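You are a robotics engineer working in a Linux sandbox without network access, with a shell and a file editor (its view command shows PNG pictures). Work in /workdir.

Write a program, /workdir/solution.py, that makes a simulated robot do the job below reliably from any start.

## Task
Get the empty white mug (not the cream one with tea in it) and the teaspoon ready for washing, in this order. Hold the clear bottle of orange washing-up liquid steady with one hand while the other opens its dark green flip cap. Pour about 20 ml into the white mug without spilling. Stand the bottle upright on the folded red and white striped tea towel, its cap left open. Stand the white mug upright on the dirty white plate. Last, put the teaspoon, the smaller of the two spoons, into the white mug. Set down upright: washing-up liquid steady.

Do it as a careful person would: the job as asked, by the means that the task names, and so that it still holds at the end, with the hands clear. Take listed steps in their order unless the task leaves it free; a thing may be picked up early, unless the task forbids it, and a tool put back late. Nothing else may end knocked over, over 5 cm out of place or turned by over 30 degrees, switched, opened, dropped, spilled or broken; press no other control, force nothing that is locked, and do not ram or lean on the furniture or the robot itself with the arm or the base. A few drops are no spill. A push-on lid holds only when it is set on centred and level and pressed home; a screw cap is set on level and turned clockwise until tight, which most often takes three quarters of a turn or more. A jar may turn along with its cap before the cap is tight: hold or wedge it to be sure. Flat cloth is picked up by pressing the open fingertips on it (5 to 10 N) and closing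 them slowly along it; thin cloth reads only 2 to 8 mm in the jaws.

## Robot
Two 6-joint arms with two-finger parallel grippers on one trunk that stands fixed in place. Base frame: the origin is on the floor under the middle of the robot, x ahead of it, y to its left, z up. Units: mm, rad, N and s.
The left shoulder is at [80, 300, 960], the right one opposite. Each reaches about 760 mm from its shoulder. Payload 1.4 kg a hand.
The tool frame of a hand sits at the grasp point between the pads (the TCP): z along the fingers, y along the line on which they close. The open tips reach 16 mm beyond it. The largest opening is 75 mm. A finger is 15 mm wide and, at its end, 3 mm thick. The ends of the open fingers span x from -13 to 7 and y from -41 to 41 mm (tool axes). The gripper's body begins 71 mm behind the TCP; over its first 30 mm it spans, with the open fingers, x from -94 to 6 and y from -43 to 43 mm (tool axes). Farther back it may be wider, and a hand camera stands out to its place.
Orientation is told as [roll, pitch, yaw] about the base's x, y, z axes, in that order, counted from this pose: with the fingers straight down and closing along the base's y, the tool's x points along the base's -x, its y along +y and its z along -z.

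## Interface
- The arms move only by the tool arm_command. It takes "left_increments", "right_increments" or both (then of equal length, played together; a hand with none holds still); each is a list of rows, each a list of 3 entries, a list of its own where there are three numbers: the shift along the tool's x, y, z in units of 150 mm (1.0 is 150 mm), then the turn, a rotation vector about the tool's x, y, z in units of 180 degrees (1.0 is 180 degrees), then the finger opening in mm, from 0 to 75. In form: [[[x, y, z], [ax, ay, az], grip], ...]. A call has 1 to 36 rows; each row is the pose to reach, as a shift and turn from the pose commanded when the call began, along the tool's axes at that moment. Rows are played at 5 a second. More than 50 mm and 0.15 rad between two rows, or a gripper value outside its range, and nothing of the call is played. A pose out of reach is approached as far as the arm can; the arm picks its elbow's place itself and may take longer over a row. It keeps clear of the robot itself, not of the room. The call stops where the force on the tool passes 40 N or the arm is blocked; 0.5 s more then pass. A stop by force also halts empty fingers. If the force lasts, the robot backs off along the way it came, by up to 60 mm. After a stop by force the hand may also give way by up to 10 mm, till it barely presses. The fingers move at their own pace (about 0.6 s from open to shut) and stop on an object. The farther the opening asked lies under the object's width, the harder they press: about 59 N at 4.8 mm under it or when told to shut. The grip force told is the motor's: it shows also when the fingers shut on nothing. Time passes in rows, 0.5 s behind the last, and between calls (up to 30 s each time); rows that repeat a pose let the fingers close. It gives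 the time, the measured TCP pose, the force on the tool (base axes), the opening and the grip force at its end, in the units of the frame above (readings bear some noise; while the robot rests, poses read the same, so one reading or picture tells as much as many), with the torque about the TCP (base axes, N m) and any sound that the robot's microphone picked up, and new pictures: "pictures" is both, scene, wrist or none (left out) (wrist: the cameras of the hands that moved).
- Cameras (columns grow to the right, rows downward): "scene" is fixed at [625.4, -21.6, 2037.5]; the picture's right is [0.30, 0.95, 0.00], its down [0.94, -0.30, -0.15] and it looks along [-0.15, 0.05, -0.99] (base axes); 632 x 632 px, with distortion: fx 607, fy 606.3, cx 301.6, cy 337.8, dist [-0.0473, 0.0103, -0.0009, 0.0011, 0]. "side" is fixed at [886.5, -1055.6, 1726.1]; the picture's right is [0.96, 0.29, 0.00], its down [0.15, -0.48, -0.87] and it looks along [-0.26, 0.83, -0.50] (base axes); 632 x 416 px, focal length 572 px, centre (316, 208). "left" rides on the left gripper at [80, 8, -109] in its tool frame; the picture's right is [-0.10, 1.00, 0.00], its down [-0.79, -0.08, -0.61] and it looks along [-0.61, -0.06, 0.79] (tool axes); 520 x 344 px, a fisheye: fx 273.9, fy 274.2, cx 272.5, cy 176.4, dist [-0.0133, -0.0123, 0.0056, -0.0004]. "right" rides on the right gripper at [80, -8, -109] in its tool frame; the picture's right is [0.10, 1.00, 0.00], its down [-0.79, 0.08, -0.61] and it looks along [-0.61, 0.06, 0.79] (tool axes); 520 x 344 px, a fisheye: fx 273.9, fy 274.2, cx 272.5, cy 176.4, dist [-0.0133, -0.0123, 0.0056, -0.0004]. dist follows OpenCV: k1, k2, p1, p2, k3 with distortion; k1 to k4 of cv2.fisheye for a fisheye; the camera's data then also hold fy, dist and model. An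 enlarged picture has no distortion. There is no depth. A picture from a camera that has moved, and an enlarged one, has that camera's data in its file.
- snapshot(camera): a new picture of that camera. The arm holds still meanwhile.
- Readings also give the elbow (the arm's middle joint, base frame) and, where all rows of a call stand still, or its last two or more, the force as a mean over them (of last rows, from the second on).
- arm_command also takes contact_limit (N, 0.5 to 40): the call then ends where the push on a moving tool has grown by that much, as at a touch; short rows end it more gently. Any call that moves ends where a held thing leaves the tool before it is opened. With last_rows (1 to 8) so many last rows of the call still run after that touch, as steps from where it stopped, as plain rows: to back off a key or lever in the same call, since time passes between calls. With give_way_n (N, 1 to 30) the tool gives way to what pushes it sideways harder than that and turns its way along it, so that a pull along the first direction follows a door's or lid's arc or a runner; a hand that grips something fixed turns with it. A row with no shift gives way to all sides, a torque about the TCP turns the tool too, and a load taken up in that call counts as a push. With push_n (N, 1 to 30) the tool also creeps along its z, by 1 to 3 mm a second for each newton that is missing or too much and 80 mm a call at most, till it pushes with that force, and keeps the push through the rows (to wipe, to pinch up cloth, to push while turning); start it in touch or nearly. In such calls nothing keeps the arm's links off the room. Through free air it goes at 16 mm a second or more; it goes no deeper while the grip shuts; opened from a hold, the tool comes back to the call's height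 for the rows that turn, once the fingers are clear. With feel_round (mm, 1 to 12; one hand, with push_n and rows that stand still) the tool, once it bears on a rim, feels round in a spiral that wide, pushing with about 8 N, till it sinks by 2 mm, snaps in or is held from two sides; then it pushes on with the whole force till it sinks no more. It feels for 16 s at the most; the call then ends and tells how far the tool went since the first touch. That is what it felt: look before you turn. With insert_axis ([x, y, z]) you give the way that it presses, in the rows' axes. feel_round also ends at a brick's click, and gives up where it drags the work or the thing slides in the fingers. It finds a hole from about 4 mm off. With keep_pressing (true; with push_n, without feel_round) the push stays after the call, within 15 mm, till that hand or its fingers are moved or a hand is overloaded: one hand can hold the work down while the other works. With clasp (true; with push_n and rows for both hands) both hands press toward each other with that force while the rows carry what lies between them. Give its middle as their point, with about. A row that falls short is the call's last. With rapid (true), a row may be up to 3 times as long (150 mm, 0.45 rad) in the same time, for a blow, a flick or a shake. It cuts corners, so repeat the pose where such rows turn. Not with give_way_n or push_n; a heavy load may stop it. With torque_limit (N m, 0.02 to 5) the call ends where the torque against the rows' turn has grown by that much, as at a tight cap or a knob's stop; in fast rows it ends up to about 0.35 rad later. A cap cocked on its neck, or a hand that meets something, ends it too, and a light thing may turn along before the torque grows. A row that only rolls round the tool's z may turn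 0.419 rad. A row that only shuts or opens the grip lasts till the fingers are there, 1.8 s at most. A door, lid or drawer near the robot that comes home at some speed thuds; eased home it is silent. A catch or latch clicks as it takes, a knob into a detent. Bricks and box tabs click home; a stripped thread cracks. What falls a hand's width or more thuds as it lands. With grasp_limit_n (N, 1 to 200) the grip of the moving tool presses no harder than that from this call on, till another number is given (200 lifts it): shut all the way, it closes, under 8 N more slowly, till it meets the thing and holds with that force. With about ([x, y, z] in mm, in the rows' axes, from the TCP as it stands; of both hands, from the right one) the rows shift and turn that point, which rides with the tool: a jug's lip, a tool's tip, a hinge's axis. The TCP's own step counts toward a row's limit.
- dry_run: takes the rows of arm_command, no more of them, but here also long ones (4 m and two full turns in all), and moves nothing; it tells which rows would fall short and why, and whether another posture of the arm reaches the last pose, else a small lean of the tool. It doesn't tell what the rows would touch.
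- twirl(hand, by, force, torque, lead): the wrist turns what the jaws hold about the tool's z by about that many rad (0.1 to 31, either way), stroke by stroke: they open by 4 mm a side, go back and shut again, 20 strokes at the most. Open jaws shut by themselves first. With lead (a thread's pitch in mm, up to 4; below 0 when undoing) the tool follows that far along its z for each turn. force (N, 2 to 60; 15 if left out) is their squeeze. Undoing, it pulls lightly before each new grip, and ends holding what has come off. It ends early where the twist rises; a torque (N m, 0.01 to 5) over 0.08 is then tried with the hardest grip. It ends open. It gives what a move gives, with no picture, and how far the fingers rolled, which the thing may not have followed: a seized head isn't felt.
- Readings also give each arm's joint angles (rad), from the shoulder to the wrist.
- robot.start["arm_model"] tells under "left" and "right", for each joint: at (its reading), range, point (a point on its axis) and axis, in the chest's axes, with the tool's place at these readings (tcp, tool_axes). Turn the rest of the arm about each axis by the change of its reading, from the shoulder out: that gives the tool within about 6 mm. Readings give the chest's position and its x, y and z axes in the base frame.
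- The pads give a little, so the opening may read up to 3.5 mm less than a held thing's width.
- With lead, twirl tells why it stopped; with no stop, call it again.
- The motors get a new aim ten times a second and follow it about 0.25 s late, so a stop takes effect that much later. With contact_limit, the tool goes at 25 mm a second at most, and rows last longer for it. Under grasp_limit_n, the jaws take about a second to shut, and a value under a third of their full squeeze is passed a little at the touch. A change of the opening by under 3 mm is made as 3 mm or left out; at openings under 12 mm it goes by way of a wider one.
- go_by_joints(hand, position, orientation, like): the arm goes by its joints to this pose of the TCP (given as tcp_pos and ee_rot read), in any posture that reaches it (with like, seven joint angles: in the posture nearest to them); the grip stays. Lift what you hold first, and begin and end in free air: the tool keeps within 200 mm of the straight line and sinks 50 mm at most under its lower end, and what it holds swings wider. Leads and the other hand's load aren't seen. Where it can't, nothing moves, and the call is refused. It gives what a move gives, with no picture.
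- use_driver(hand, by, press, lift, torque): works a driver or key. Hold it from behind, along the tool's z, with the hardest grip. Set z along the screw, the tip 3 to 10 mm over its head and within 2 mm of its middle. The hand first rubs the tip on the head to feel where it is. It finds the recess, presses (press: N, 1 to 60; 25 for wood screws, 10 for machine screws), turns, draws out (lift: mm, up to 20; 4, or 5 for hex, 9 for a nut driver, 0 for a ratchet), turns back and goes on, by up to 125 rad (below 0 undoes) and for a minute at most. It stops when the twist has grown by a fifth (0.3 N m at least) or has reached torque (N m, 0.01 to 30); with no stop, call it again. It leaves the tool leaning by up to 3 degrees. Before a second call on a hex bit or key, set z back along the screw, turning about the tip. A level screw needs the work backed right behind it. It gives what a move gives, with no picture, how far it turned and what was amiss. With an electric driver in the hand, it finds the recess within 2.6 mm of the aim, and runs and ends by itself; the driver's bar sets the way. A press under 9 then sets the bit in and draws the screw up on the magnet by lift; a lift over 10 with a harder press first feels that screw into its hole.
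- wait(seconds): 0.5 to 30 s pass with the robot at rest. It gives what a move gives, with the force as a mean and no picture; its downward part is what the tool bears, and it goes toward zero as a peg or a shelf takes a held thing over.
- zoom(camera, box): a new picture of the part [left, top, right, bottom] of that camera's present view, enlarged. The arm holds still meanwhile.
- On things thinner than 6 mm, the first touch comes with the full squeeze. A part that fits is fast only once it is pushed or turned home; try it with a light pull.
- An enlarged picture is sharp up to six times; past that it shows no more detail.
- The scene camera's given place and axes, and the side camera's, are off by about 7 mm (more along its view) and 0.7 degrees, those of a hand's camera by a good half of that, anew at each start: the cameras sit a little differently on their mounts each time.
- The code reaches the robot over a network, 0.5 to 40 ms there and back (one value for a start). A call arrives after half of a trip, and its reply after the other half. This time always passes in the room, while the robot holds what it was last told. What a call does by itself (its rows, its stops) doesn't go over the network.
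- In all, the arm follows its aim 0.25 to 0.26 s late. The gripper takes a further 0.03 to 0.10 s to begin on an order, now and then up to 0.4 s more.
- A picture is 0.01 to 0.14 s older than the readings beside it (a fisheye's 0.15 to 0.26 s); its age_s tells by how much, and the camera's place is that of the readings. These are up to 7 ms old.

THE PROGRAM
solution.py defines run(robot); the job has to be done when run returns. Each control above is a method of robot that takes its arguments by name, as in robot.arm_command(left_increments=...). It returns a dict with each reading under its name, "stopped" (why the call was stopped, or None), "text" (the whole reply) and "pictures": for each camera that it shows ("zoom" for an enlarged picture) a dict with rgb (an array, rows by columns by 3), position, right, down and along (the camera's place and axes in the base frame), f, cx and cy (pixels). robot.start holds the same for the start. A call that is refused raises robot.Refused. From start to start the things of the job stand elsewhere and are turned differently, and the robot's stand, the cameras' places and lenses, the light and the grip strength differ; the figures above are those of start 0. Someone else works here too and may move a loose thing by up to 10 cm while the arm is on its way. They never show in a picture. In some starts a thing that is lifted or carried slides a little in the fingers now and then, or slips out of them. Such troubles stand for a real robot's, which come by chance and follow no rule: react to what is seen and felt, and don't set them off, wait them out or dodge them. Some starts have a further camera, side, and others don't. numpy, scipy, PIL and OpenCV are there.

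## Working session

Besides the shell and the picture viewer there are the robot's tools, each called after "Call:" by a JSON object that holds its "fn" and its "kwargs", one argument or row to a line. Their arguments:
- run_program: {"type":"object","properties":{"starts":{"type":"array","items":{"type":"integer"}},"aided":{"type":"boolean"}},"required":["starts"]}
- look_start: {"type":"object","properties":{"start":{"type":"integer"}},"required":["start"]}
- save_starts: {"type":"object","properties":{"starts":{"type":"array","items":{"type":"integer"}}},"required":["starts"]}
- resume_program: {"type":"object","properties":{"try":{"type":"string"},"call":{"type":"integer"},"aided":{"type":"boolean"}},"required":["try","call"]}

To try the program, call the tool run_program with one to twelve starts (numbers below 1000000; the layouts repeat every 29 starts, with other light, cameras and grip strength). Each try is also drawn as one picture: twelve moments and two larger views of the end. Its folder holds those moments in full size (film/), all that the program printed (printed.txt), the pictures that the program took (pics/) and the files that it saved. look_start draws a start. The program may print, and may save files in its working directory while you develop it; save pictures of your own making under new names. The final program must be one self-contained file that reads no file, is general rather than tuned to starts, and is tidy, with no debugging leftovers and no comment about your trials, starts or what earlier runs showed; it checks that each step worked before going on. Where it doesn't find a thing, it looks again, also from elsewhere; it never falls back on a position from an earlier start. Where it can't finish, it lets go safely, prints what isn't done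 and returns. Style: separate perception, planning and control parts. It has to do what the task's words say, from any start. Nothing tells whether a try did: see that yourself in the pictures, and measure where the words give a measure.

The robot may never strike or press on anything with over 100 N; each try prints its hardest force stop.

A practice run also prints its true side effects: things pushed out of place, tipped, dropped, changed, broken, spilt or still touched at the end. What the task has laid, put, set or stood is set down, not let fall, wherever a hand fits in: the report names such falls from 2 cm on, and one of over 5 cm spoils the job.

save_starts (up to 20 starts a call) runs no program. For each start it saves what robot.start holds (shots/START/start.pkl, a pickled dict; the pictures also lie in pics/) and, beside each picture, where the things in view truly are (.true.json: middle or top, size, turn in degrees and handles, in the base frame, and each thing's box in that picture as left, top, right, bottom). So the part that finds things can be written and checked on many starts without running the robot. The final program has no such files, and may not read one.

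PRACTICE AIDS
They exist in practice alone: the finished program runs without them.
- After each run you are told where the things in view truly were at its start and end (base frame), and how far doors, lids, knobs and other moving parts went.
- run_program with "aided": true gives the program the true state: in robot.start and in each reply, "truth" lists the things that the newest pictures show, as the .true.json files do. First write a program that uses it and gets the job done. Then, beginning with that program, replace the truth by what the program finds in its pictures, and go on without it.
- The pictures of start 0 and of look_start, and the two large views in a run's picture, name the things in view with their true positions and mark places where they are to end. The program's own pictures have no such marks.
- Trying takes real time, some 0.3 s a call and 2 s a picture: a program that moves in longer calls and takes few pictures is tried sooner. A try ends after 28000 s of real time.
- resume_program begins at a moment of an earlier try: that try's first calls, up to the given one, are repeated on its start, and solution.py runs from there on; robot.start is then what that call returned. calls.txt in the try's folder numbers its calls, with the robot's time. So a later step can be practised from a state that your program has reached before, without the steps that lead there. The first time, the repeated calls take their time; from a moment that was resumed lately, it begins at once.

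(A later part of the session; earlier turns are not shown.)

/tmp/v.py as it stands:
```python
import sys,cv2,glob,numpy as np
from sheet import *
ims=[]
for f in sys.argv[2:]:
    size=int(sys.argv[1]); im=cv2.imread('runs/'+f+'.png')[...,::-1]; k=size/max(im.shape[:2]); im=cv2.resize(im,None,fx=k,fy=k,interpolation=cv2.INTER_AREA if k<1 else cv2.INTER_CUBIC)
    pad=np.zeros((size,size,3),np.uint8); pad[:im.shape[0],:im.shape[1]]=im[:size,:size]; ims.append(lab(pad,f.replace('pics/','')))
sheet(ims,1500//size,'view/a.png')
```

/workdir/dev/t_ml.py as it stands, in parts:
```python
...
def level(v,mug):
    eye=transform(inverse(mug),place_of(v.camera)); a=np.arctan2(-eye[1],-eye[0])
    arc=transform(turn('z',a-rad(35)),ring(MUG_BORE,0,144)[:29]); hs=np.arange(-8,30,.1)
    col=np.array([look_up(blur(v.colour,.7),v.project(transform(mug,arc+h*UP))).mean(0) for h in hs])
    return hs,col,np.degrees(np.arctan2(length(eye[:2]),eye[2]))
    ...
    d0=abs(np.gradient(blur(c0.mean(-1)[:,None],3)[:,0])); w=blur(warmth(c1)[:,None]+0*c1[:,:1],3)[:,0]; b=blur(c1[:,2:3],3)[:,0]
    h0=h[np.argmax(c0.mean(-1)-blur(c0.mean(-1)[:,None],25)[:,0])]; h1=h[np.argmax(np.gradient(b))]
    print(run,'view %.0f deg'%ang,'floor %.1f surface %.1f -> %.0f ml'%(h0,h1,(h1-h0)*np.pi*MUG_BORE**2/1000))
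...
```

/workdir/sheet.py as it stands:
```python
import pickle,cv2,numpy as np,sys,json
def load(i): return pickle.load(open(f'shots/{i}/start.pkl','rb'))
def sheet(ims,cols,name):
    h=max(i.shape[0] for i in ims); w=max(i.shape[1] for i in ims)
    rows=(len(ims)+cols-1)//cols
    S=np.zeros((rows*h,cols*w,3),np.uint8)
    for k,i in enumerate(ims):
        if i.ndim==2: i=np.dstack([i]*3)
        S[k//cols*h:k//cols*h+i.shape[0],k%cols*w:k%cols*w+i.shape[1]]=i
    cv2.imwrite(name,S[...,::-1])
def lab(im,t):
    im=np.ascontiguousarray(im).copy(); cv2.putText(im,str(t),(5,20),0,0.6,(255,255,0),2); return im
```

View /workdir/view/a.png

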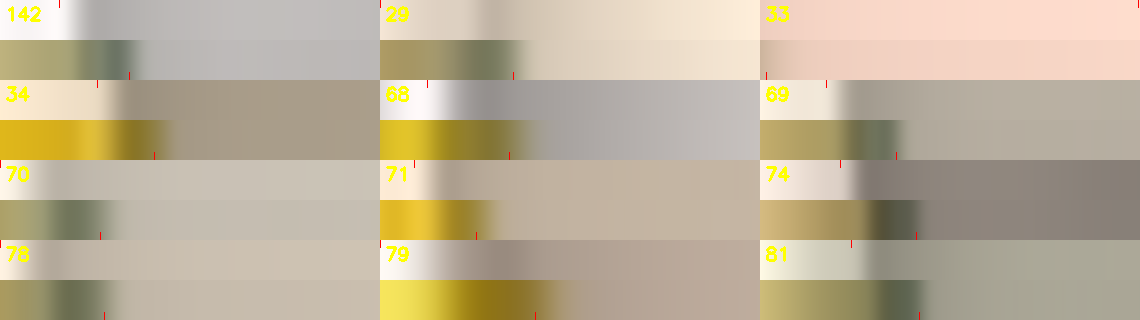

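```bash
cd /workdir; export PYTHONPATH=$PYTHONPATH:.:dev; sed -i 's/h0=h\[np.argmax(c0.mean(-1)-blur(c0.mean(-1)\[:,None\],25)\[:,0\])\]/h0=h[np.argmin(np.gradient(blur(c0.mean(-1)[:,None],3)[:,0]))]/; s/np.arange(-8,30,.1)/np.arange(-20,30,.1)/; s/(hh+8)/(hh+20)/' dev/t_ml.py; python3 dev/t_ml.py 064; grep -h "spil" runs/0*/printed.txt | head -5; grep -l "BEAT" runs/*/printed.txt | tr '\n' ' '
```

```text
064_start142 view 21 deg floor -0.5 surface 5.0 -> 23 ml
064_start29 view 17 deg floor 1.7 surface 5.4 -> 15 ml
064_start33 view 5 deg floor -19.2 surface -10.3 -> 36 ml
064_start34 view 24 deg floor 3.4 surface 7.5 -> 17 ml
064_start68 view 13 deg floor -1.2 surface 5.0 -> 25 ml
064_start69 view 25 deg floor 0.0 surface 5.7 -> 23 ml
064_start70 view 13 deg floor -4.5 surface 2.1 -> 27 ml
064_start71 view 19 deg floor -2.8 surface 1.7 -> 18 ml
064_start74 view 31 deg floor 1.4 surface 7.7 -> 26 ml
064_start78 view 13 deg floor -5.7 surface 2.5 -> 34 ml
064_start79 view 7 deg floor -2.1 surface 7.6 -> 40 ml
064_start81 view 29 deg floor 2.5 surface 8.0 -> 23 ml
runs/038_start0/printed.txt runs/038_start1/printed.txt runs/038_start4/printed.txt runs/038_start6/printed.txt runs/038_start8/printed.txt runs/038_start9/printed.txt runs/039_start0/printed.txt runs/039_start2/printed.txt runs/039_start3/printed.txt runs/039_start5/printed.txt runs/039_start6/printed.txt runs/049_start32/printed.txt runs/049_start35/printed.txt runs/049_start40/printed.txt runs/049_start41/printed.txt runs/049_start43/printed.txt runs/049_start45/printed.txt runs/049_start46/printed.txt runs/049_start47/printed.txt 
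```

```bash
cd /workdir; for s in 69 74 81; do echo == $s; awk '{printf "%s:%s ", $1, substr($4,1,1)=="a"?"a":substr($4,1,1)=="g"?"G":substr($4,1,1)=="z"?"z":substr($4,1,1)=="s"?"S":"w"} END{print ""}' runs/064_start$s/calls.txt | tr ' ' '\n' | tail -200 | awk -F: '{ if ($2!=p) printf " %s%s",$1,$2; else printf "%s",$2; p=$2} END{print ""}'; ls runs/064_start$s/pics | grep png | sed 's/.png//' | grep -v left | awk -F_ '$1>200{printf "%s%s ",$1,substr($2,1,1)}'; echo; done
```

```text
== 69
 184G 185aaaa 189S 190zzzz 194aa 196G 197w 198S 199a 200w 201S 202aaaaaaaaaaaa 214GG 216aa 218G 219a 220S 221zzzz 225a 226w 227S 228aa 230w 231S 232a 233z 234aa 236w 237S 238a 239G 240w 241S 242aaa 245S 246zzz 249a 250G 251w 252S 253aa 255w 256S 257a 258z 259aa 261w 262S 263a 264G 265w 266S 267aaaaaaaaaa 277GG 279aaa 282S 283zzzz 287a 288w 289S 290aa 292w 293S 294a 295z 296aa 298w 299S 300a 301G 302w 303S 304aa 306G 307a 308S 309zzzzzz 315a 316G 317w 318S 319aa 321w 322S 323a 324z 325aa 327w 328S 329a 330w 331S 332aaaaaaaaaaaaaaaaaaa 351S 352zzz 355aa 357w 358S 359a 360w 361S 362aaaaaaaaaaa 373S 374aaaa 378G 379S 380zzz 
205s 218s 219z 220z 221z 222z 228r 231r 252s 253z 254z 255z 256z 264r 266z 270r 274r 279s 280z 281z 282z 291r 293z 297r 301r 318s 319z 320z 321z 322z 329r 331z 336r 340r 345s 346z 347z 348z 349z 350z 351z 360r 362z 366r 369r 390s 391z 392z 393z 397r 400r 413s 419s 420z 421z 422z 
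== 74
 210aaa 213w 214S 215aaaa 219GGGGGGGGGGGGG 232aaa 235w 236S 237a 238w 239z 240aa 242w 243z 244aaaaaaaaaa 254z 255GGGGGGGGGGGGG 268S 269GGGGGGGGG 278z 279GGGGGG 285a 286G 287z 288GGGGGG 294S 295GGGGGGGG 303aaa 306G 307a 308S 309zzzz 313aa 315w 316S 317a 318w 319S 320aaa 323GGGGGGGGGGGGG 336S 337GGGGGG 343aaaa 347S 348zzzz 352aa 354w 355S 356a 357w 358S 359aaaaaaaa 367G 368aaaaaaaaaa 378S 379zzz 382aa 384w 385S 386a 387w 388S 389aaaaaaaaaaa 400GG 402aaa 405S 406zzz 
214z 219s 220z 221z 222z 223z 231r 236r 239r 248r 275z 279z 292z 306s 316z 325z 333s 347s 348z 349z 350z 351z 376s 387s 388z 389z 390z 391z 395r 398r 419s 420z 421z 422z 426r 429r 447s 448z 449z 450z 
== 81
 145aaa 148w 149z 150aaaaaaaa 158z 159GGGGGGGGGGG 170S 171GGGGGGGGG 180z 181GGGGGG 187a 188G 189z 190GGG 193a 194S 195GGGG 199aaa 202G 203a 204S 205zzzz 209aa 211w 212S 213a 214w 215S 216aaaa 220GGGGGGGGGGGGGG 234S 235GGGG 239aaaa 243S 244zzzz 248aa 250w 251S 252a 253w 254S 255aaaaaaa 262GG 264aaa 267G 268S 269zzzz 273a 274w 275S 276aa 278w 279S 280a 281z 282aa 284w 285S 286a 287w 288S 289aaaaaaaa 297GG 299aaa 302S 303zzzz 307a 308w 309S 310aa 312w 313S 314a 315z 316aa 318w 319S 320a 321w 322S 323aaaaaaaaaaaa 335S 336aaaa 340S 341zzz 
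209z 219z 225s 235s 236z 237z 238z 239z 267s 276s 277z 278z 279z 280z 284r 287r 302s 303z 304z 305z 306z 313r 316z 320r 323r 338s 339z 340z 341z 342z 349r 351z 356r 359r 373s 378s 379z 380z 381z 
```

```bash
cd /workdir; export PYTHONPATH=$PYTHONPATH:.:dev; python3 /tmp/v.py 375 064_start81/pics/{280_zoom,287_right,306_zoom,323_right,342_zoom,359_right} 064_start69/pics/{222_zoom,231_right,256_zoom,301_right,322_zoom,340_right}; sed -n '255,263p;289,298p' runs/064_start81/calls.txt | tr '\n' ';'; echo;  sed -n '202,214p;267,278p' runs/064_start69/calls.txt | tr '\n' ';'; echo; sed -n '389,401p' runs/064_start74/calls.txt | tr '\n' ';'
```

```text
255 338.2 s arm_command;256 339.0 s arm_command;257 339.7 s arm_command;258 341.0 s arm_command;259 342.1 s arm_command;260 343.4 s arm_command;261 345.4 s arm_command;262 346.1 s go_by_joints;263 346.8 s go_by_joints;289 385.2 s arm_command;290 386.7 s arm_command;291 387.4 s arm_command;292 388.1 s arm_command;293 389.4 s arm_command;294 390.6 s arm_command;295 391.9 s arm_command;296 393.8 s arm_command;297 394.5 s go_by_joints;298 395.2 s go_by_joints;
202 269.6 s arm_command;203 270.8 s arm_command;204 273.5 s arm_command;205 275.1 s arm_command;206 275.8 s arm_command;207 276.6 s arm_command;208 277.3 s arm_command;209 278.7 s arm_command;210 279.8 s arm_command;211 282.1 s arm_command;212 283.8 s arm_command;213 288.9 s arm_command;214 289.6 s go_by_joints;267 370.0 s arm_command;268 372.8 s arm_command;269 374.3 s arm_command;270 375.1 s arm_command;271 375.8 s arm_command;272 376.5 s arm_command;273 377.9 s arm_command;274 379.0 s arm_command;275 380.4 s arm_command;276 381.8 s arm_command;277 382.5 s go_by_joints;278 383.2 s go_by_joints;
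389 540.9 s arm_command;390 542.4 s arm_command;391 543.1 s arm_command;392 543.9 s arm_command;393 545.0 s arm_command;394 546.1 s arm_command;395 547.6 s arm_command;396 549.2 s arm_command;397 554.7 s arm_command;398 557.4 s arm_command;399 558.3 s arm_command;400 559.0 s go_by_joints;401 559.8 s go_by_joints;
```

View /workdir/view/a.png

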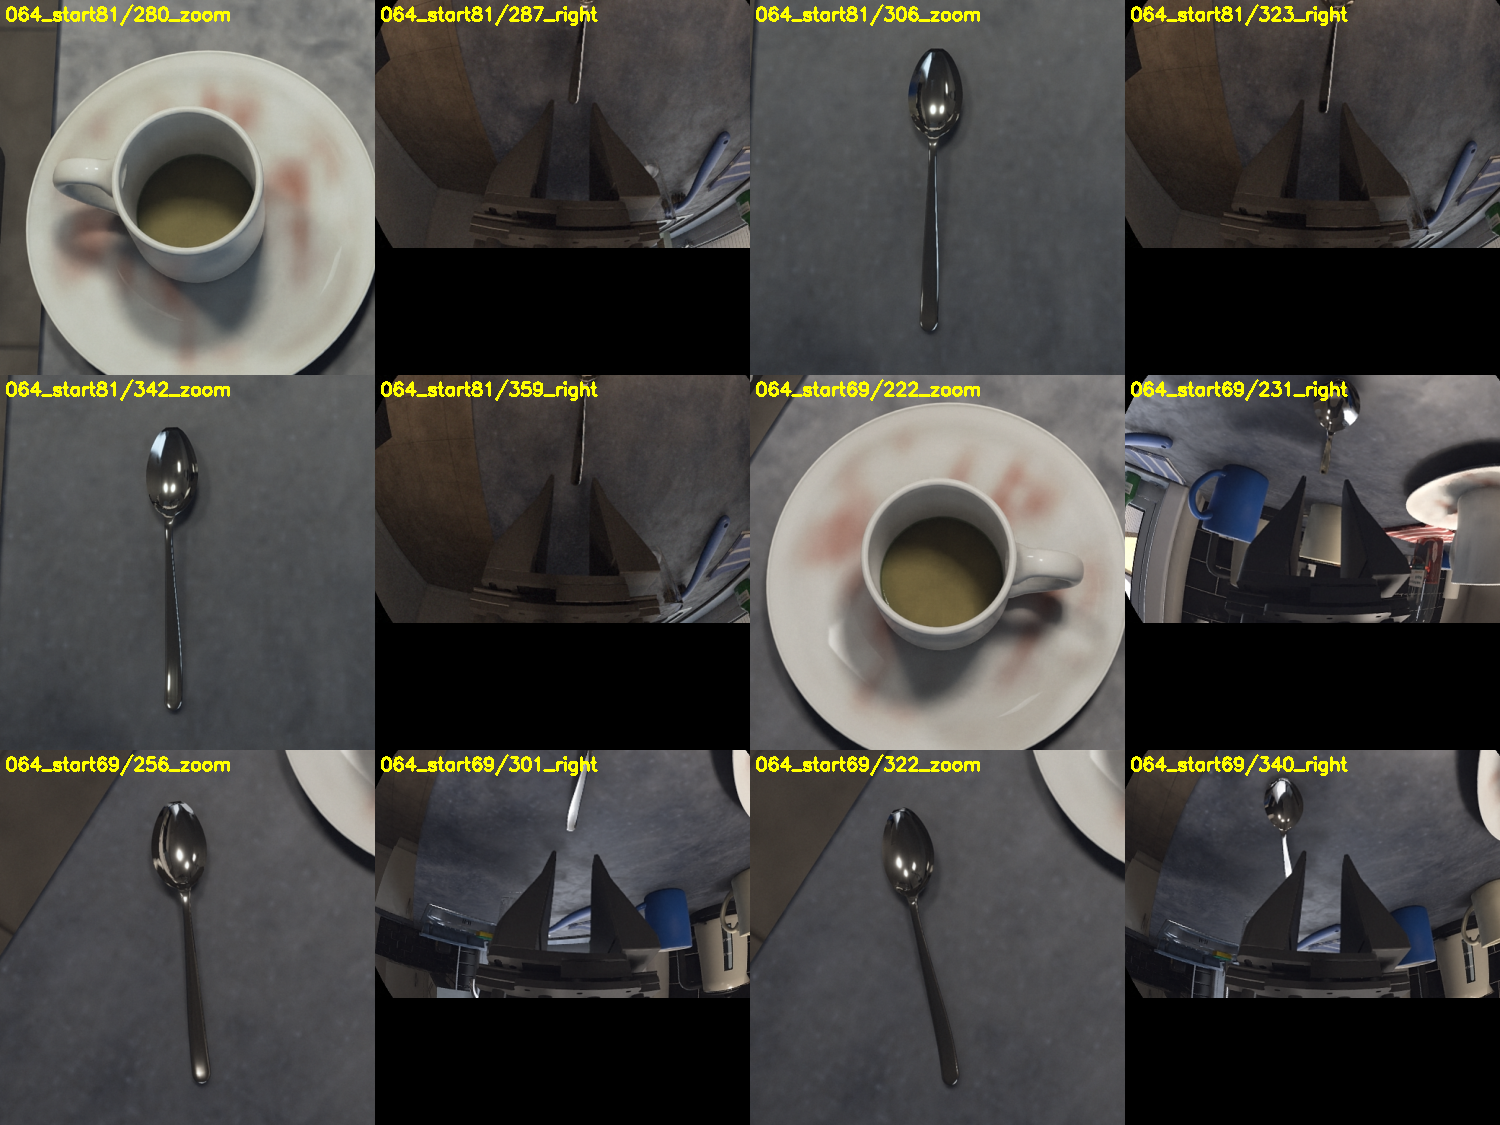

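```bash
cd /workdir && cmp solution.py /tmp/solution_064.py && echo same && cat mk.sh && cat dev/p1.py && cat dev/harness.py | head -60 && ls
```

```text
same
#!/bin/bash
# mk.sh [dev files...]: builds solution.py
cd /workdir; cat src/10_head.py src/20_perception.py src/30_planning.py src/40_control.py src/50_job.py > solution.py
for f in "$@"; do cat dev/$f.py >> solution.py; done; python3 -c "import ast;ast.parse(open('solution.py').read())"

# pour beside the mug so that the report tells the amount
_pouring=pouring
def pouring(spot,tilt):
    return _pouring(spot@shift(0,112,0),tilt)
Eyes.watch_pouring=lambda s,a:None
_beat=Arm.beat
def beat(self,poses):
    t=call.t; a=np.degrees(np.arccos((self.pose@inverse(self.grasp))[2,2])); _beat(self,poses); say('BEAT rows',len(poses),'dt %.2f'%(self.link.readings['t']-t),'tilt before %.1f after %.1f'%(a,np.degrees(np.arccos((self.pose@inverse(self.grasp))[2,2]))))
Arm.beat=beat
def level(e):
    arm=[a for a in e.arms if a.held=='bottle'][0]; e.link.call('wait',seconds=1.5); v=e.hand_view(arm); b=arm.pose@inverse(arm.grasp)
    LOG.append(dict(name='level',picture=v.picture,camera=v.camera,pose=b,call=call.n,truth=dict(TRUTH)))
_cf2=Eyes.confirm
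def cf2(self,*a): level(self); _cf2(self,*a)
Eyes.confirm=cf2
_pour=Job.pour
def pour(self):
    _pour(self); level(self.eyes); raise SystemExit
Job.pour=pour

# ---- harness
import pickle,time,traceback
np.set_printoptions(precision=1,suppress=True,linewidth=200)
LOUD=0; LOG=[]; TRUTH={}
def truth_of(reply):
    for t in reply.get('truth') or []:
        k={'washing-up liquid bottle':'bottle','folded tea towel':'towel','side plate':'plate','teaspoon':'spoon','flip lid':'lid'}.get(t['name'],t['name'])
        if k=='mug' and ('tea' in str(t) or t.get('_skip')): continue
        if k=='mug':
            if any(u is not t and u['name']=='mug' and reply['truth'].index(u)<reply['truth'].index(t) for u in reply['truth']): continue
            if 'mug' in TRUTH and length(np.subtract(t['centre'],TRUTH['mug']['centre']))>250 and length(np.subtract(t['centre'],TRUTH['plate']['centre']))>120: continue
        TRUTH[k]=t
_call=Link.attempt
def call(self,control,**kw):
    t=self.readings['t']; r=_call(self,control,**kw); call.n+=1; call.t=self.readings['t']
    if r is None: say('REFUSED',control,kw.get('hand'),np.array(kw.get('position',[])))
    else: truth_of(r)
    return r
call.n=0; call.t=0; Link.attempt=call
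TR=open('trace.txt','w')
def traced(name):
    old=getattr(Arm,name)
    def send(self,moves,**o):
        aj=moves[-1] if name=='_send' else moves; aim=self.nominal.pose(aj); import sys; f=sys._getframe(1); names=[]
        while f and len(names)<8: names.append(f.f_code.co_name); f=f.f_back
        try: return old(self,moves,**o)
        finally:
            R=self.link.readings; p=self.nominal.pose(self.joints)
            print(call.n,'%.1f'%call.t,self.side[0],len(moves) if name=='_send' else 'H','<'.join(n for n in names if n not in('new','_play','_play_rows','_hop','follow','trace','lift_','sv','send')),'at',place_of(p),hd(p),'lag',place_of(aim-p),np.degrees(aj-self.joints),'q',np.degrees(self.joints).astype(int),'w %.1f'%self.weight,'b',np.degrees(self.bias),'F',np.array(R[self.side+'_force']),'gap',self.gap,R['stopped'] or '',T(self.held) if self.held else '',file=TR,flush=True)
    setattr(Arm,name,send)
traced('_send'); traced('_go_by_joints')
SAID=open('said.txt','w')
def say(*a):
    print('[%d %.0fs]'%(call.n,call.t),*a,file=SAID,flush=True)
    if a[0] in ('TROUBLE','NOTSEEN','BEAT rows'): print('[%d]'%call.n,*a)
_fit=View.fit
def fit(self,outline,pose,*a,**k):
    s=_fit(self,outline,pose,*a,**k); fit.last=dict(picture=self.picture,camera=self.camera,outline=outline,pose=pose,args=a,found=s.pose,score=s.score,twist=s.twist); return s
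View.fit=fit
_sight=Eyes.sight
def sight(self,arm,name,*a,**k):
    before=arm.pose
    try: return _sight(self,arm,name,*a,**k)
    finally:
        L=dict(fit.last,name=name,side=arm.side,call=call.n,hand=before,lid=self.scene.lid_angle); LOG.append(L); t=L['twist']
        if L['score']<.4 or learn.chi>12 or LOUD: say('sight',arm.side,name,'%.2f'%L['score'],t[:3],np.degrees(t[3:]),'sd',np.sqrt(L['args'][0].diagonal()[:3]),'chi %.0f'%learn.chi)
Eyes.sight=sight
def dump(): pickle.dump(LOG,open('log.pkl','wb'))
_learn=Calibration.learn
def learn(self,model,joints,s,*a,**k):
    S=self.doubt(model,joints,s.centre); learn.chi=s.twist@np.linalg.solve(np.eye(6)+s.information@S,s.information)@s.twist
    return _learn(self,model,joints,s,*a,**k)
learn.chi=-1; Calibration.learn=learn
def T(name):
    t=TRUTH.get(name,{}); return '%s@%s y%s t%s'%(name,np.array(t.get('centre',[])).astype(int),t.get('yaw'),t.get('tilt'))
def desc(p): return '(%d,%d,%d,%d)'%(*place_of(p),np.degrees(yaw_of(p)))
def hd(p): return 'y%d p%d'%(np.degrees(np.arctan2(p[1,2],p[0,2])),np.degrees(np.arcsin(-p[2,2])))
def wrapm(cls,name,after):
    old=getattr(cls,name)
dev
ed.py
mk.sh
pics
pics.py
runs
scenes
sheet.py
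shots
solution.py
src
start0
view
```

```bash
cd /workdir && ./mk.sh harness p1 && wc -l solution.py && grep -n "def pouring" -A32 src/30_planning.py | head -80 && grep -n "def pour" -A60 src/50_job.py | head -120
```

```text
2109 solution.py
127:def pouring(spot, tilt):
128-    """The bottle's poses at these tilts, beside a mug at spot; it tips toward the spot's -y."""
129-    marks = rad([0, 20, 45, 60, 72, 85, 110])
130-    aside = np.interp(tilt, marks, [135, 95, 48, 26, 20, 20, 21])
131-    height = np.interp(tilt, marks, [COLLAR_TOP + LIFT + 5, 242, 200, 162, 134, 124, 121])
132-    return spot[..., None, :, :] @ shift(0, aside, height) @ turn("x", tilt) @ shift(z=-COLLAR_TOP)
133-
134-
135-def spoon_in_mug(mug, toward, lean, spin, height):
136-    """The spoon's poses over the mug and in it, its tip that high over the floor and leaning toward a yaw."""
137-    hanging = turn("y", np.pi / 2 - lean) @ turn("x", spin) @ shift(-SPOON_LENGTH / 2, 0, -10)
138-    tips = np.stack([shift(0 * lean, 0, MUG_HEIGHT + 22), shift(36 * np.tan(lean), 0, MUG_FLOOR + height)], -3)
139-    return (shift(*place_of(mug)) @ turn("z", toward))[..., None, :, :] @ tips @ hanging[..., None, :, :]
140-
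141-
142-@dataclass
143-class Choice:
144-    """A way to do something and its merit; -inf where there is none."""
145-    merit: float = -np.inf
146-    plan: object = None
147-
148-    def __bool__(self):
149-        return bool(self.merit > -np.inf)
150-
151-
152-def best_of(merits, plans):
153-    if not len(merits):
154-        return Choice()
155-    best = int(np.argmax(merits))
156-    return Choice(merits[best], plans[best])
157-
158-
159-class Planner:
123:    def pour(self):
124-        arm, spot = self.hold("bottle", self.planner.pour, then=self.planner.standing_on("bottle", "towel"))
125-        beside = inverse(self.scene.poses["mug"]) @ spot
126-
127-        def hands(tilts):
128-            return pouring(self.scene.poses["mug"] @ beside, np.asarray(tilts)) @ arm.grasp
129-        self.carry(arm, pouring(spot, np.zeros(1))[0])
130-        self.eyes.confirm("mug", self.robot_balls())
131-        try:
132-            arm.trace(hands(np.linspace(0, rad(58), 20)))
133-            self.eyes.watch_pouring(arm)
134-            arm.settle(hands([READY_TILT])[0], 4)
135-            ramp = np.linspace(READY_TILT, POURING_TILT, 4)
136-            tilts = [*ramp[1:], *[POURING_TILT] * (round(5 * DOSE / FLOW) - 3), *ramp[-2:0:-1]]
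137-            self.pours, self.scene.liquid_in_mug = self.pours + 1, None
138-            with suppress(Stopped):
139-                arm.beat(hands([*tilts, *np.linspace(READY_TILT, 0, 16)]))
140-        finally:
141-            tilt = np.arccos(min((arm.pose @ inverse(arm.grasp))[2, 2], 1.0))
142-            arm.trace(hands(np.linspace(min(tilt, READY_TILT), 0, 25)))
143-        self.eyes.look_for_liquid(self.robot_balls())
144-
145-    def stand(self, name, support):
146-        arm, spot = self.hold(name, self.planner.standing_on(name, support))
147-        self.set_down(arm, spot, support)
148-        self.let_go(arm)
149-        self.survey()
150-
151-    def put_spoon_in(self):
152-        mouth = self.eyes.mug_mouth()
153-        arm, way = self.hold("spoon", self.planner.insert)
154-        over, inside = spoon_in_mug(self.scene.poses["mug"], *way)
155-        try:
156-            self.carry(arm, over)
157-            arm.settle(over @ arm.grasp)
158-            self.eyes.confirm("mug", self.robot_balls())
159-            arm.glide(inside @ arm.grasp, GENTLE, free=False)
160-            arm.release(OPENING["spoon"])
161-        finally:
162-            self.mouth_before_spoon = mouth if arm.slipped or not arm.held else None
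163-        arm.glide(poised("spoon in mug", inside @ arm.grasp))
164-        self.go(arm, PARKED)
165-        self.survey()
166-
167-    # --- Handling things
168-
169-    def hold(self, name, task, then=None):
170-        """Get a hold that serves a task, by way of new grasps where need be. Gives the arm and the task's plan."""
171-        for _ in range(4):
172-            arm, grasp, spot = self.planner.next_hold(name, task, then)
173-            if not arm.held:
174-                self.grip(arm, name, grasp)
175-            if spot is not None:
176-                self.set_down(arm, spot)
177-                self.let_go(arm)
178-                self.survey()
179-            elif choice := task(arm, arm.grasp):
180-                return arm, choice.plan
181-        raise Trouble(f"the {name} has been taken too often")
182-
183-    def grip(self, arm, name, grasp):
```

Call:
{"fn": "run_program", "kwargs": {
  "starts": [29,33,68,70,74,142],
  "aided": true
}}

```text
start 29: the program ran to its end; ended at 138 s after 102 calls; force stops 0; side effects: spilled 21 ml or g; washing up liquid is still touched; something was spilt; picture: runs/065_start29/film.png
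truly, at the start (base frame, mm): washing-up liquid bottle middle [597.0, 171.0, 1007.0], turned -101.0 degrees; flip lid middle [596.0, 171.0, 1118.0], turned to -0.0 degrees (shut 0.0, open 150.0); mug middle [479.0, 218.0, 947.0], turned 23.0 degrees; folded tea towel middle [761.0, 1.0, 908.0], turned 43.0 degrees; side plate middle [517.0, -78.0, 910.0], turned 10.0 degrees; teaspoon middle [453.0, -276.0, 907.0], turned -167.0 degrees; cutlery drawer middle [609.0, 150.0, 754.0], slid to 0.0 (shut 0.0, open 400.0); tumbler middle [600.0, -570.0, 946.0], turned -90.0 degrees; food cupboard door middle [424.0, -351.0, 503.0], turned to 0.0 degrees (shut 0.0, open 100.0); utensil drawer middle [608.0, 150.0, 600.0], slid to 0.0 (shut 0.0, open 400.0); mug middle [740.0, -370.0, 947.0], turned -125.0 degrees
truly, at the end (base frame, mm): washing-up liquid bottle middle [629.0, 27.0, 1051.0], turned -141.0 degrees; flip lid middle [646.0, 5.0, 1163.0], turned to 148.0 degrees (shut 0.0, open 150.0); mug middle [479.0, 218.0, 947.0], turned 23.0 degrees; folded tea towel middle [761.0, 1.0, 908.0], turned 43.0 degrees; side plate middle [517.0, -78.0, 910.0], turned 10.0 degrees; teaspoon middle [453.0, -276.0, 907.0], turned -167.0 degrees; mug middle [780.0, -210.0, 947.0], turned -70.0 degrees; cereal bowl middle [815.0, 215.0, 934.0], turned -90.0 degrees; spoon middle [755.0, 335.0, 909.0], turned -16.0 degrees; teapot lid middle [1031.0, 96.0, 1029.0], turned -78.0 degrees; mug middle [740.0, -370.0, 947.0], turned -125.0 degrees; teapot middle [1030.0, 100.0, 959.0], turned -78.0 degrees
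truly, parts that move: flip lid turns from 0 (shut) to 150 (open) degrees: -0 at the start, -0 to 148 on the way, 148 at the end; cutlery drawer slides from 0 (shut) to 400 (open) mm: 0 at the start, 0 to 0 on the way, 0 at the end; food cupboard door turns from 0 (shut) to 100 (open) degrees: 0 at the start, 0 to 0 on the way, 0 at the end; utensil drawer slides from 0 (shut) to 400 (open) mm: 0 at the start, 0 to 0 on the way, 0 at the end
[97] BEAT rows 30 dt 6.50 tilt before 71.8 after 0.1

start 33: the program ran to its end; ended at 147 s after 110 calls; force stops 0; side effects: spilled 19 ml or g; washing up liquid is still touched; something was spilt; picture: runs/065_start33/film.png
truly, at the start (base frame, mm): washing-up liquid bottle middle [531.0, 158.0, 1007.0], turned 2.0 degrees; flip lid middle [531.0, 157.0, 1118.0], turned to -0.0 degrees (shut 0.0, open 150.0); mug middle [545.0, 373.0, 947.0], turned -22.0 degrees; folded tea towel middle [763.0, 23.0, 908.0], turned 99.0 degrees; side plate middle [497.0, -109.0, 910.0], turned 167.0 degrees; teaspoon middle [476.0, -344.0, 907.0], turned 144.0 degrees; cutlery drawer middle [609.0, 150.0, 754.0], slid to 0.0 (shut 0.0, open 400.0); food cupboard door middle [424.0, -351.0, 503.0], turned to 0.0 degrees (shut 0.0, open 100.0); tumbler middle [600.0, -570.0, 946.0], turned -90.0 degrees; utensil drawer middle [608.0, 150.0, 600.0], slid to 0.0 (shut 0.0, open 400.0); mug middle [740.0, -370.0, 947.0], turned -125.0 degrees
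truly, at the end (base frame, mm): washing-up liquid bottle middle [561.0, 632.0, 1042.0], turned -7.0 degrees; flip lid middle [566.0, 660.0, 1154.0], turned to 147.8 degrees (shut 0.0, open 150.0); mug middle [545.0, 373.0, 947.0], turned -22.0 degrees; folded tea towel middle [763.0, 23.0, 908.0], turned 99.0 degrees; side plate middle [497.0, -109.0, 910.0], turned 167.0 degrees; teaspoon middle [476.0, -344.0, 907.0], turned 144.0 degrees; milk pan middle [760.0, 620.0, 949.0], turned 90.0 degrees; fork middle [775.0, 425.0, 911.0], turned 18.0 degrees; lid middle [780.0, 900.0, 999.0], turned -80.0 degrees; orange marmalade jar middle [780.0, 900.0, 951.0], turned -80.0 degrees; spoon middle [755.0, 335.0, 909.0], turned -16.0 degrees; slice of bread middle [979.0, 620.0, 918.0]
truly, parts that move: flip lid turns from 0 (shut) to 150 (open) degrees: -0 at the start, -0 to 147.8 on the way, 147.8 at the end; cutlery drawer slides from 0 (shut) to 400 (open) mm: 0 at the start, 0 to 0 on the way, 0 at the end; food cupboard door turns from 0 (shut) to 100 (open) degrees: 0 at the start, 0 to 0 on the way, 0 at the end; utensil drawer slides from 0 (shut) to 400 (open) mm: 0 at the start, 0 to 0 on the way, 0 at the end
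[105] BEAT rows 30 dt 6.60 tilt before 72.5 after 0.3

start 68: the program ran to its end; ended at 195 s after 146 calls; force stops 0; side effects: spilled 18 ml or g; washing up liquid is still touched; something was spilt; picture: runs/065_start68/film.png
truly, at the start (base frame, mm): washing-up liquid bottle middle [471.0, 130.0, 1007.0], turned -16.0 degrees; flip lid middle [471.0, 129.0, 1118.0], turned to -0.0 degrees (shut 0.0, open 150.0); mug middle [444.0, 273.0, 947.0], turned -169.0 degrees; folded tea towel middle [748.0, 14.0, 908.0], turned 171.0 degrees; side plate middle [491.0, -114.0, 910.0], turned -68.0 degrees; teaspoon middle [509.0, -305.0, 907.0], turned 161.0 degrees; food cupboard door middle [424.0, -351.0, 503.0], turned to 0.0 degrees (shut 0.0, open 100.0); cutlery drawer middle [609.0, 150.0, 754.0], slid to 0.0 (shut 0.0, open 400.0); tumbler middle [600.0, -570.0, 946.0], turned -90.0 degrees; mug middle [740.0, -370.0, 947.0], turned -125.0 degrees
truly, at the end (base frame, mm): washing-up liquid bottle middle [227.0, 191.0, 1038.0], turned 112.0 degrees; flip lid middle [202.0, 186.0, 1150.0], turned to 150.0 degrees (shut 0.0, open 150.0); mug middle [444.0, 273.0, 947.0], turned -169.0 degrees; folded tea towel middle [748.0, 14.0, 908.0], turned 171.0 degrees; side plate middle [491.0, -114.0, 910.0], turned -68.0 degrees; teaspoon middle [509.0, -305.0, 907.0], turned 161.0 degrees
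truly, parts that move: flip lid turns from 0 (shut) to 150 (open) degrees: -0 at the start, -0 to 150 on the way, 150 at the end; food cupboard door turns from 0 (shut) to 100 (open) degrees: 0 at the start, 0 to 0 on the way, 0 at the end; cutlery drawer slides from 0 (shut) to 400 (open) mm: 0 at the start, 0 to 0 on the way, 0 at the end; utensil drawer slides from 0 (shut) to 400 (open) mm: 0 at the start, 0 to 0 on the way, 0 at the end
[141] BEAT rows 30 dt 6.50 tilt before 71.7 after 0.1

start 70: the program ran to its end; ended at 158 s after 118 calls; force stops 0; side effects: spilled 20 ml or g; washing up liquid is still touched; something was spilt; picture: runs/065_start70/film.png
truly, at the start (base frame, mm): washing-up liquid bottle middle [494.0, 99.0, 1007.0], turned 15.0 degrees; flip lid middle [494.0, 98.0, 1118.0], turned to -0.0 degrees (shut 0.0, open 150.0); mug middle [622.0, 328.0, 947.0], turned -149.0 degrees; folded tea towel middle [770.0, -30.0, 908.0], turned -90.0 degrees; side plate middle [580.0, -170.0, 910.0], turned -90.0 degrees; teaspoon middle [618.0, -335.0, 907.0], turned 165.0 degrees; cutlery drawer middle [659.0, 100.0, 754.0], slid to 0.0 (shut 0.0, open 400.0); food cupboard door middle [474.0, -401.0, 503.0], turned to 0.0 degrees (shut 0.0, open 100.0); tumbler middle [650.0, -620.0, 946.0], turned -90.0 degrees; mug middle [790.0, -420.0, 947.0], turned -125.0 degrees; mug middle [830.0, -260.0, 947.0], turned -70.0 degrees; utensil drawer middle [658.0, 100.0, 600.0], slid to 0.0 (shut 0.0, open 400.0); spoon middle [805.0, 285.0, 909.0], turned -16.0 degrees
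truly, at the end (base frame, mm): washing-up liquid bottle middle [431.0, 473.0, 1041.0], turned 57.0 degrees; flip lid middle [408.0, 491.0, 1153.0], turned to 144.9 degrees (shut 0.0, open 150.0); mug middle [622.0, 328.0, 947.0], turned -149.0 degrees; folded tea towel middle [770.0, -30.0, 908.0], turned -90.0 degrees; side plate middle [580.0, -170.0, 910.0], turned -90.0 degrees; teaspoon middle [618.0, -335.0, 907.0], turned 165.0 degrees; milk pan middle [810.0, 570.0, 949.0], turned 90.0 degrees
truly, parts that move: flip lid turns from 0 (shut) to 150 (open) degrees: -0 at the start, -0 to 144.9 on the way, 144.9 at the end; cutlery drawer slides from 0 (shut) to 400 (open) mm: 0 at the start, 0 to 0 on the way, 0 at the end; food cupboard door turns from 0 (shut) to 100 (open) degrees: 0 at the start, 0 to 0 on the way, 0 at the end; utensil drawer slides from 0 (shut) to 400 (open) mm: 0 at the start, 0 to 0 on the way, 0 at the end
[113] BEAT rows 30 dt 6.60 tilt before 72.0 after 0.6

start 74: the program ran to its end; ended at 120 s after 86 calls; force stops 0; side effects: spilled 19 ml or g; washing up liquid is still touched; something was spilt; picture: runs/065_start74/film.png
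truly, at the start (base frame, mm): washing-up liquid bottle middle [453.0, 53.0, 1007.0], turned -107.0 degrees; flip lid middle [452.0, 53.0, 1118.0], turned to -0.0 degrees (shut 0.0, open 150.0); mug middle [495.0, 346.0, 947.0], turned 25.0 degrees; folded tea towel middle [753.0, -2.0, 908.0], turned -33.0 degrees; side plate middle [530.0, -120.0, 910.0], turned -90.0 degrees; teaspoon middle [598.0, -341.0, 907.0], turned 68.0 degrees; cutlery drawer middle [609.0, 150.0, 754.0], slid to 0.0 (shut 0.0, open 400.0); food cupboard door middle [424.0, -351.0, 503.0], turned to 0.0 degrees (shut 0.0, open 100.0); tumbler middle [600.0, -570.0, 946.0], turned -90.0 degrees; utensil drawer middle [608.0, 150.0, 600.0], slid to 0.0 (shut 0.0, open 400.0); mug middle [740.0, -370.0, 947.0], turned -125.0 degrees
truly, at the end (base frame, mm): washing-up liquid bottle middle [643.0, 148.0, 1033.0], turned -144.0 degrees; flip lid middle [657.0, 126.0, 1145.0], turned to 150.0 degrees (shut 0.0, open 150.0); mug middle [495.0, 346.0, 947.0], turned 25.0 degrees; folded tea towel middle [753.0, -2.0, 908.0], turned -33.0 degrees; side plate middle [530.0, -120.0, 910.0], turned -90.0 degrees; teaspoon middle [598.0, -341.0, 907.0], turned 68.0 degrees; cereal bowl middle [815.0, 215.0, 934.0], turned -90.0 degrees; spoon middle [755.0, 335.0, 909.0], turned -16.0 degrees; cutlery drawer middle [609.0, 150.0, 754.0], slid to 0.0 (shut 0.0, open 400.0); fork middle [775.0, 425.0, 911.0], turned 18.0 degrees; mug middle [780.0, -210.0, 947.0], turned -70.0 degrees; teapot lid middle [1031.0, 96.0, 1029.0], turned -78.0 degrees; teapot middle [1030.0, 100.0, 959.0], turned -78.0 degrees; used juice glass middle [960.0, 390.0, 946.0], turned -90.0 degrees
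truly, parts that move: flip lid turns from 0 (shut) to 150 (open) degrees: -0 at the start, -0 to 150 on the way, 150 at the end; cutlery drawer slides from 0 (shut) to 400 (open) mm: 0 at the start, 0 to 0 on the way, 0 at the end; food cupboard door turns from 0 (shut) to 100 (open) degrees: 0 at the start, 0 to 0 on the way, 0 at the end; utensil drawer slides from 0 (shut) to 400 (open) mm: 0 at the start, 0 to 0 on the way, 0 at the end
[81] BEAT rows 30 dt 6.50 tilt before 71.7 after 0.7

start 142: the program ran to its end; ended at 200 s after 144 calls; force stops 0; side effects: spilled 17 ml or g; washing up liquid is still touched; something was spilt; picture: runs/065_start142/film.png
truly, at the start (base frame, mm): washing-up liquid bottle middle [536.0, 84.0, 1007.0], turned 113.0 degrees; flip lid middle [537.0, 84.0, 1118.0], turned to -0.0 degrees (shut 0.0, open 150.0); mug middle [408.0, 258.0, 947.0], turned -147.0 degrees; folded tea towel middle [697.0, -6.0, 908.0], turned 158.0 degrees; side plate middle [448.0, -124.0, 910.0], turned -68.0 degrees; teaspoon middle [497.0, -314.0, 907.0], turned 150.0 degrees; cutlery drawer middle [559.0, 150.0, 754.0], slid to 0.0 (shut 0.0, open 400.0); tumbler middle [550.0, -570.0, 946.0], turned -90.0 degrees; food cupboard door middle [374.0, -351.0, 503.0], turned to 0.0 degrees (shut 0.0, open 100.0); mug middle [690.0, -370.0, 947.0], turned -125.0 degrees; mug middle [730.0, -210.0, 947.0], turned -70.0 degrees; spoon middle [705.0, 335.0, 909.0], turned -16.0 degrees; utensil drawer middle [558.0, 150.0, 600.0], slid to 0.0 (shut 0.0, open 400.0)
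truly, at the end (base frame, mm): washing-up liquid bottle middle [366.0, 34.0, 1044.0], turned 164.0 degrees; flip lid middle [356.0, 5.0, 1158.0], turned to 139.4 degrees (shut 0.0, open 150.0); mug middle [408.0, 258.0, 947.0], turned -147.0 degrees; folded tea towel middle [697.0, -6.0, 908.0], turned 158.0 degrees; side plate middle [448.0, -124.0, 910.0], turned -68.0 degrees; teaspoon middle [497.0, -314.0, 907.0], turned 150.0 degrees
truly, parts that move: flip lid turns from 0 (shut) to 150 (open) degrees: -0 at the start, -0 to 139.4 on the way, 139.4 at the end; cutlery drawer slides from 0 (shut) to 400 (open) mm: 0 at the start, 0 to 0 on the way, 0 at the end; food cupboard door turns from 0 (shut) to 100 (open) degrees: 0 at the start, 0 to 0 on the way, 0 at the end; utensil drawer slides from 0 (shut) to 400 (open) mm: 0 at the start, 0 to 0 on the way, 0 at the end
[139] BEAT rows 30 dt 6.50 tilt before 72.0 after 0.3
```

```bash
cd /workdir && ./mk.sh && cmp solution.py /tmp/solution_064.py && echo restored && ls runs | sed 's/.*_start//' | sort -n | uniq | tr '\n' ' '
```

```text
restored
0 1 2 3 4 5 6 7 8 9 10 11 12 13 14 15 16 17 18 19 20 21 22 23 24 25 26 27 28 29 30 31 32 33 34 35 36 37 38 39 40 41 42 43 44 45 46 47 48 49 50 51 52 53 54 55 56 57 58 59 60 61 62 64 65 66 67 68 69 70 71 72 73 74 75 76 77 78 79 81 84 88 93 94 96 98 99 100 101 103 104 105 106 130 132 133 135 142 
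```

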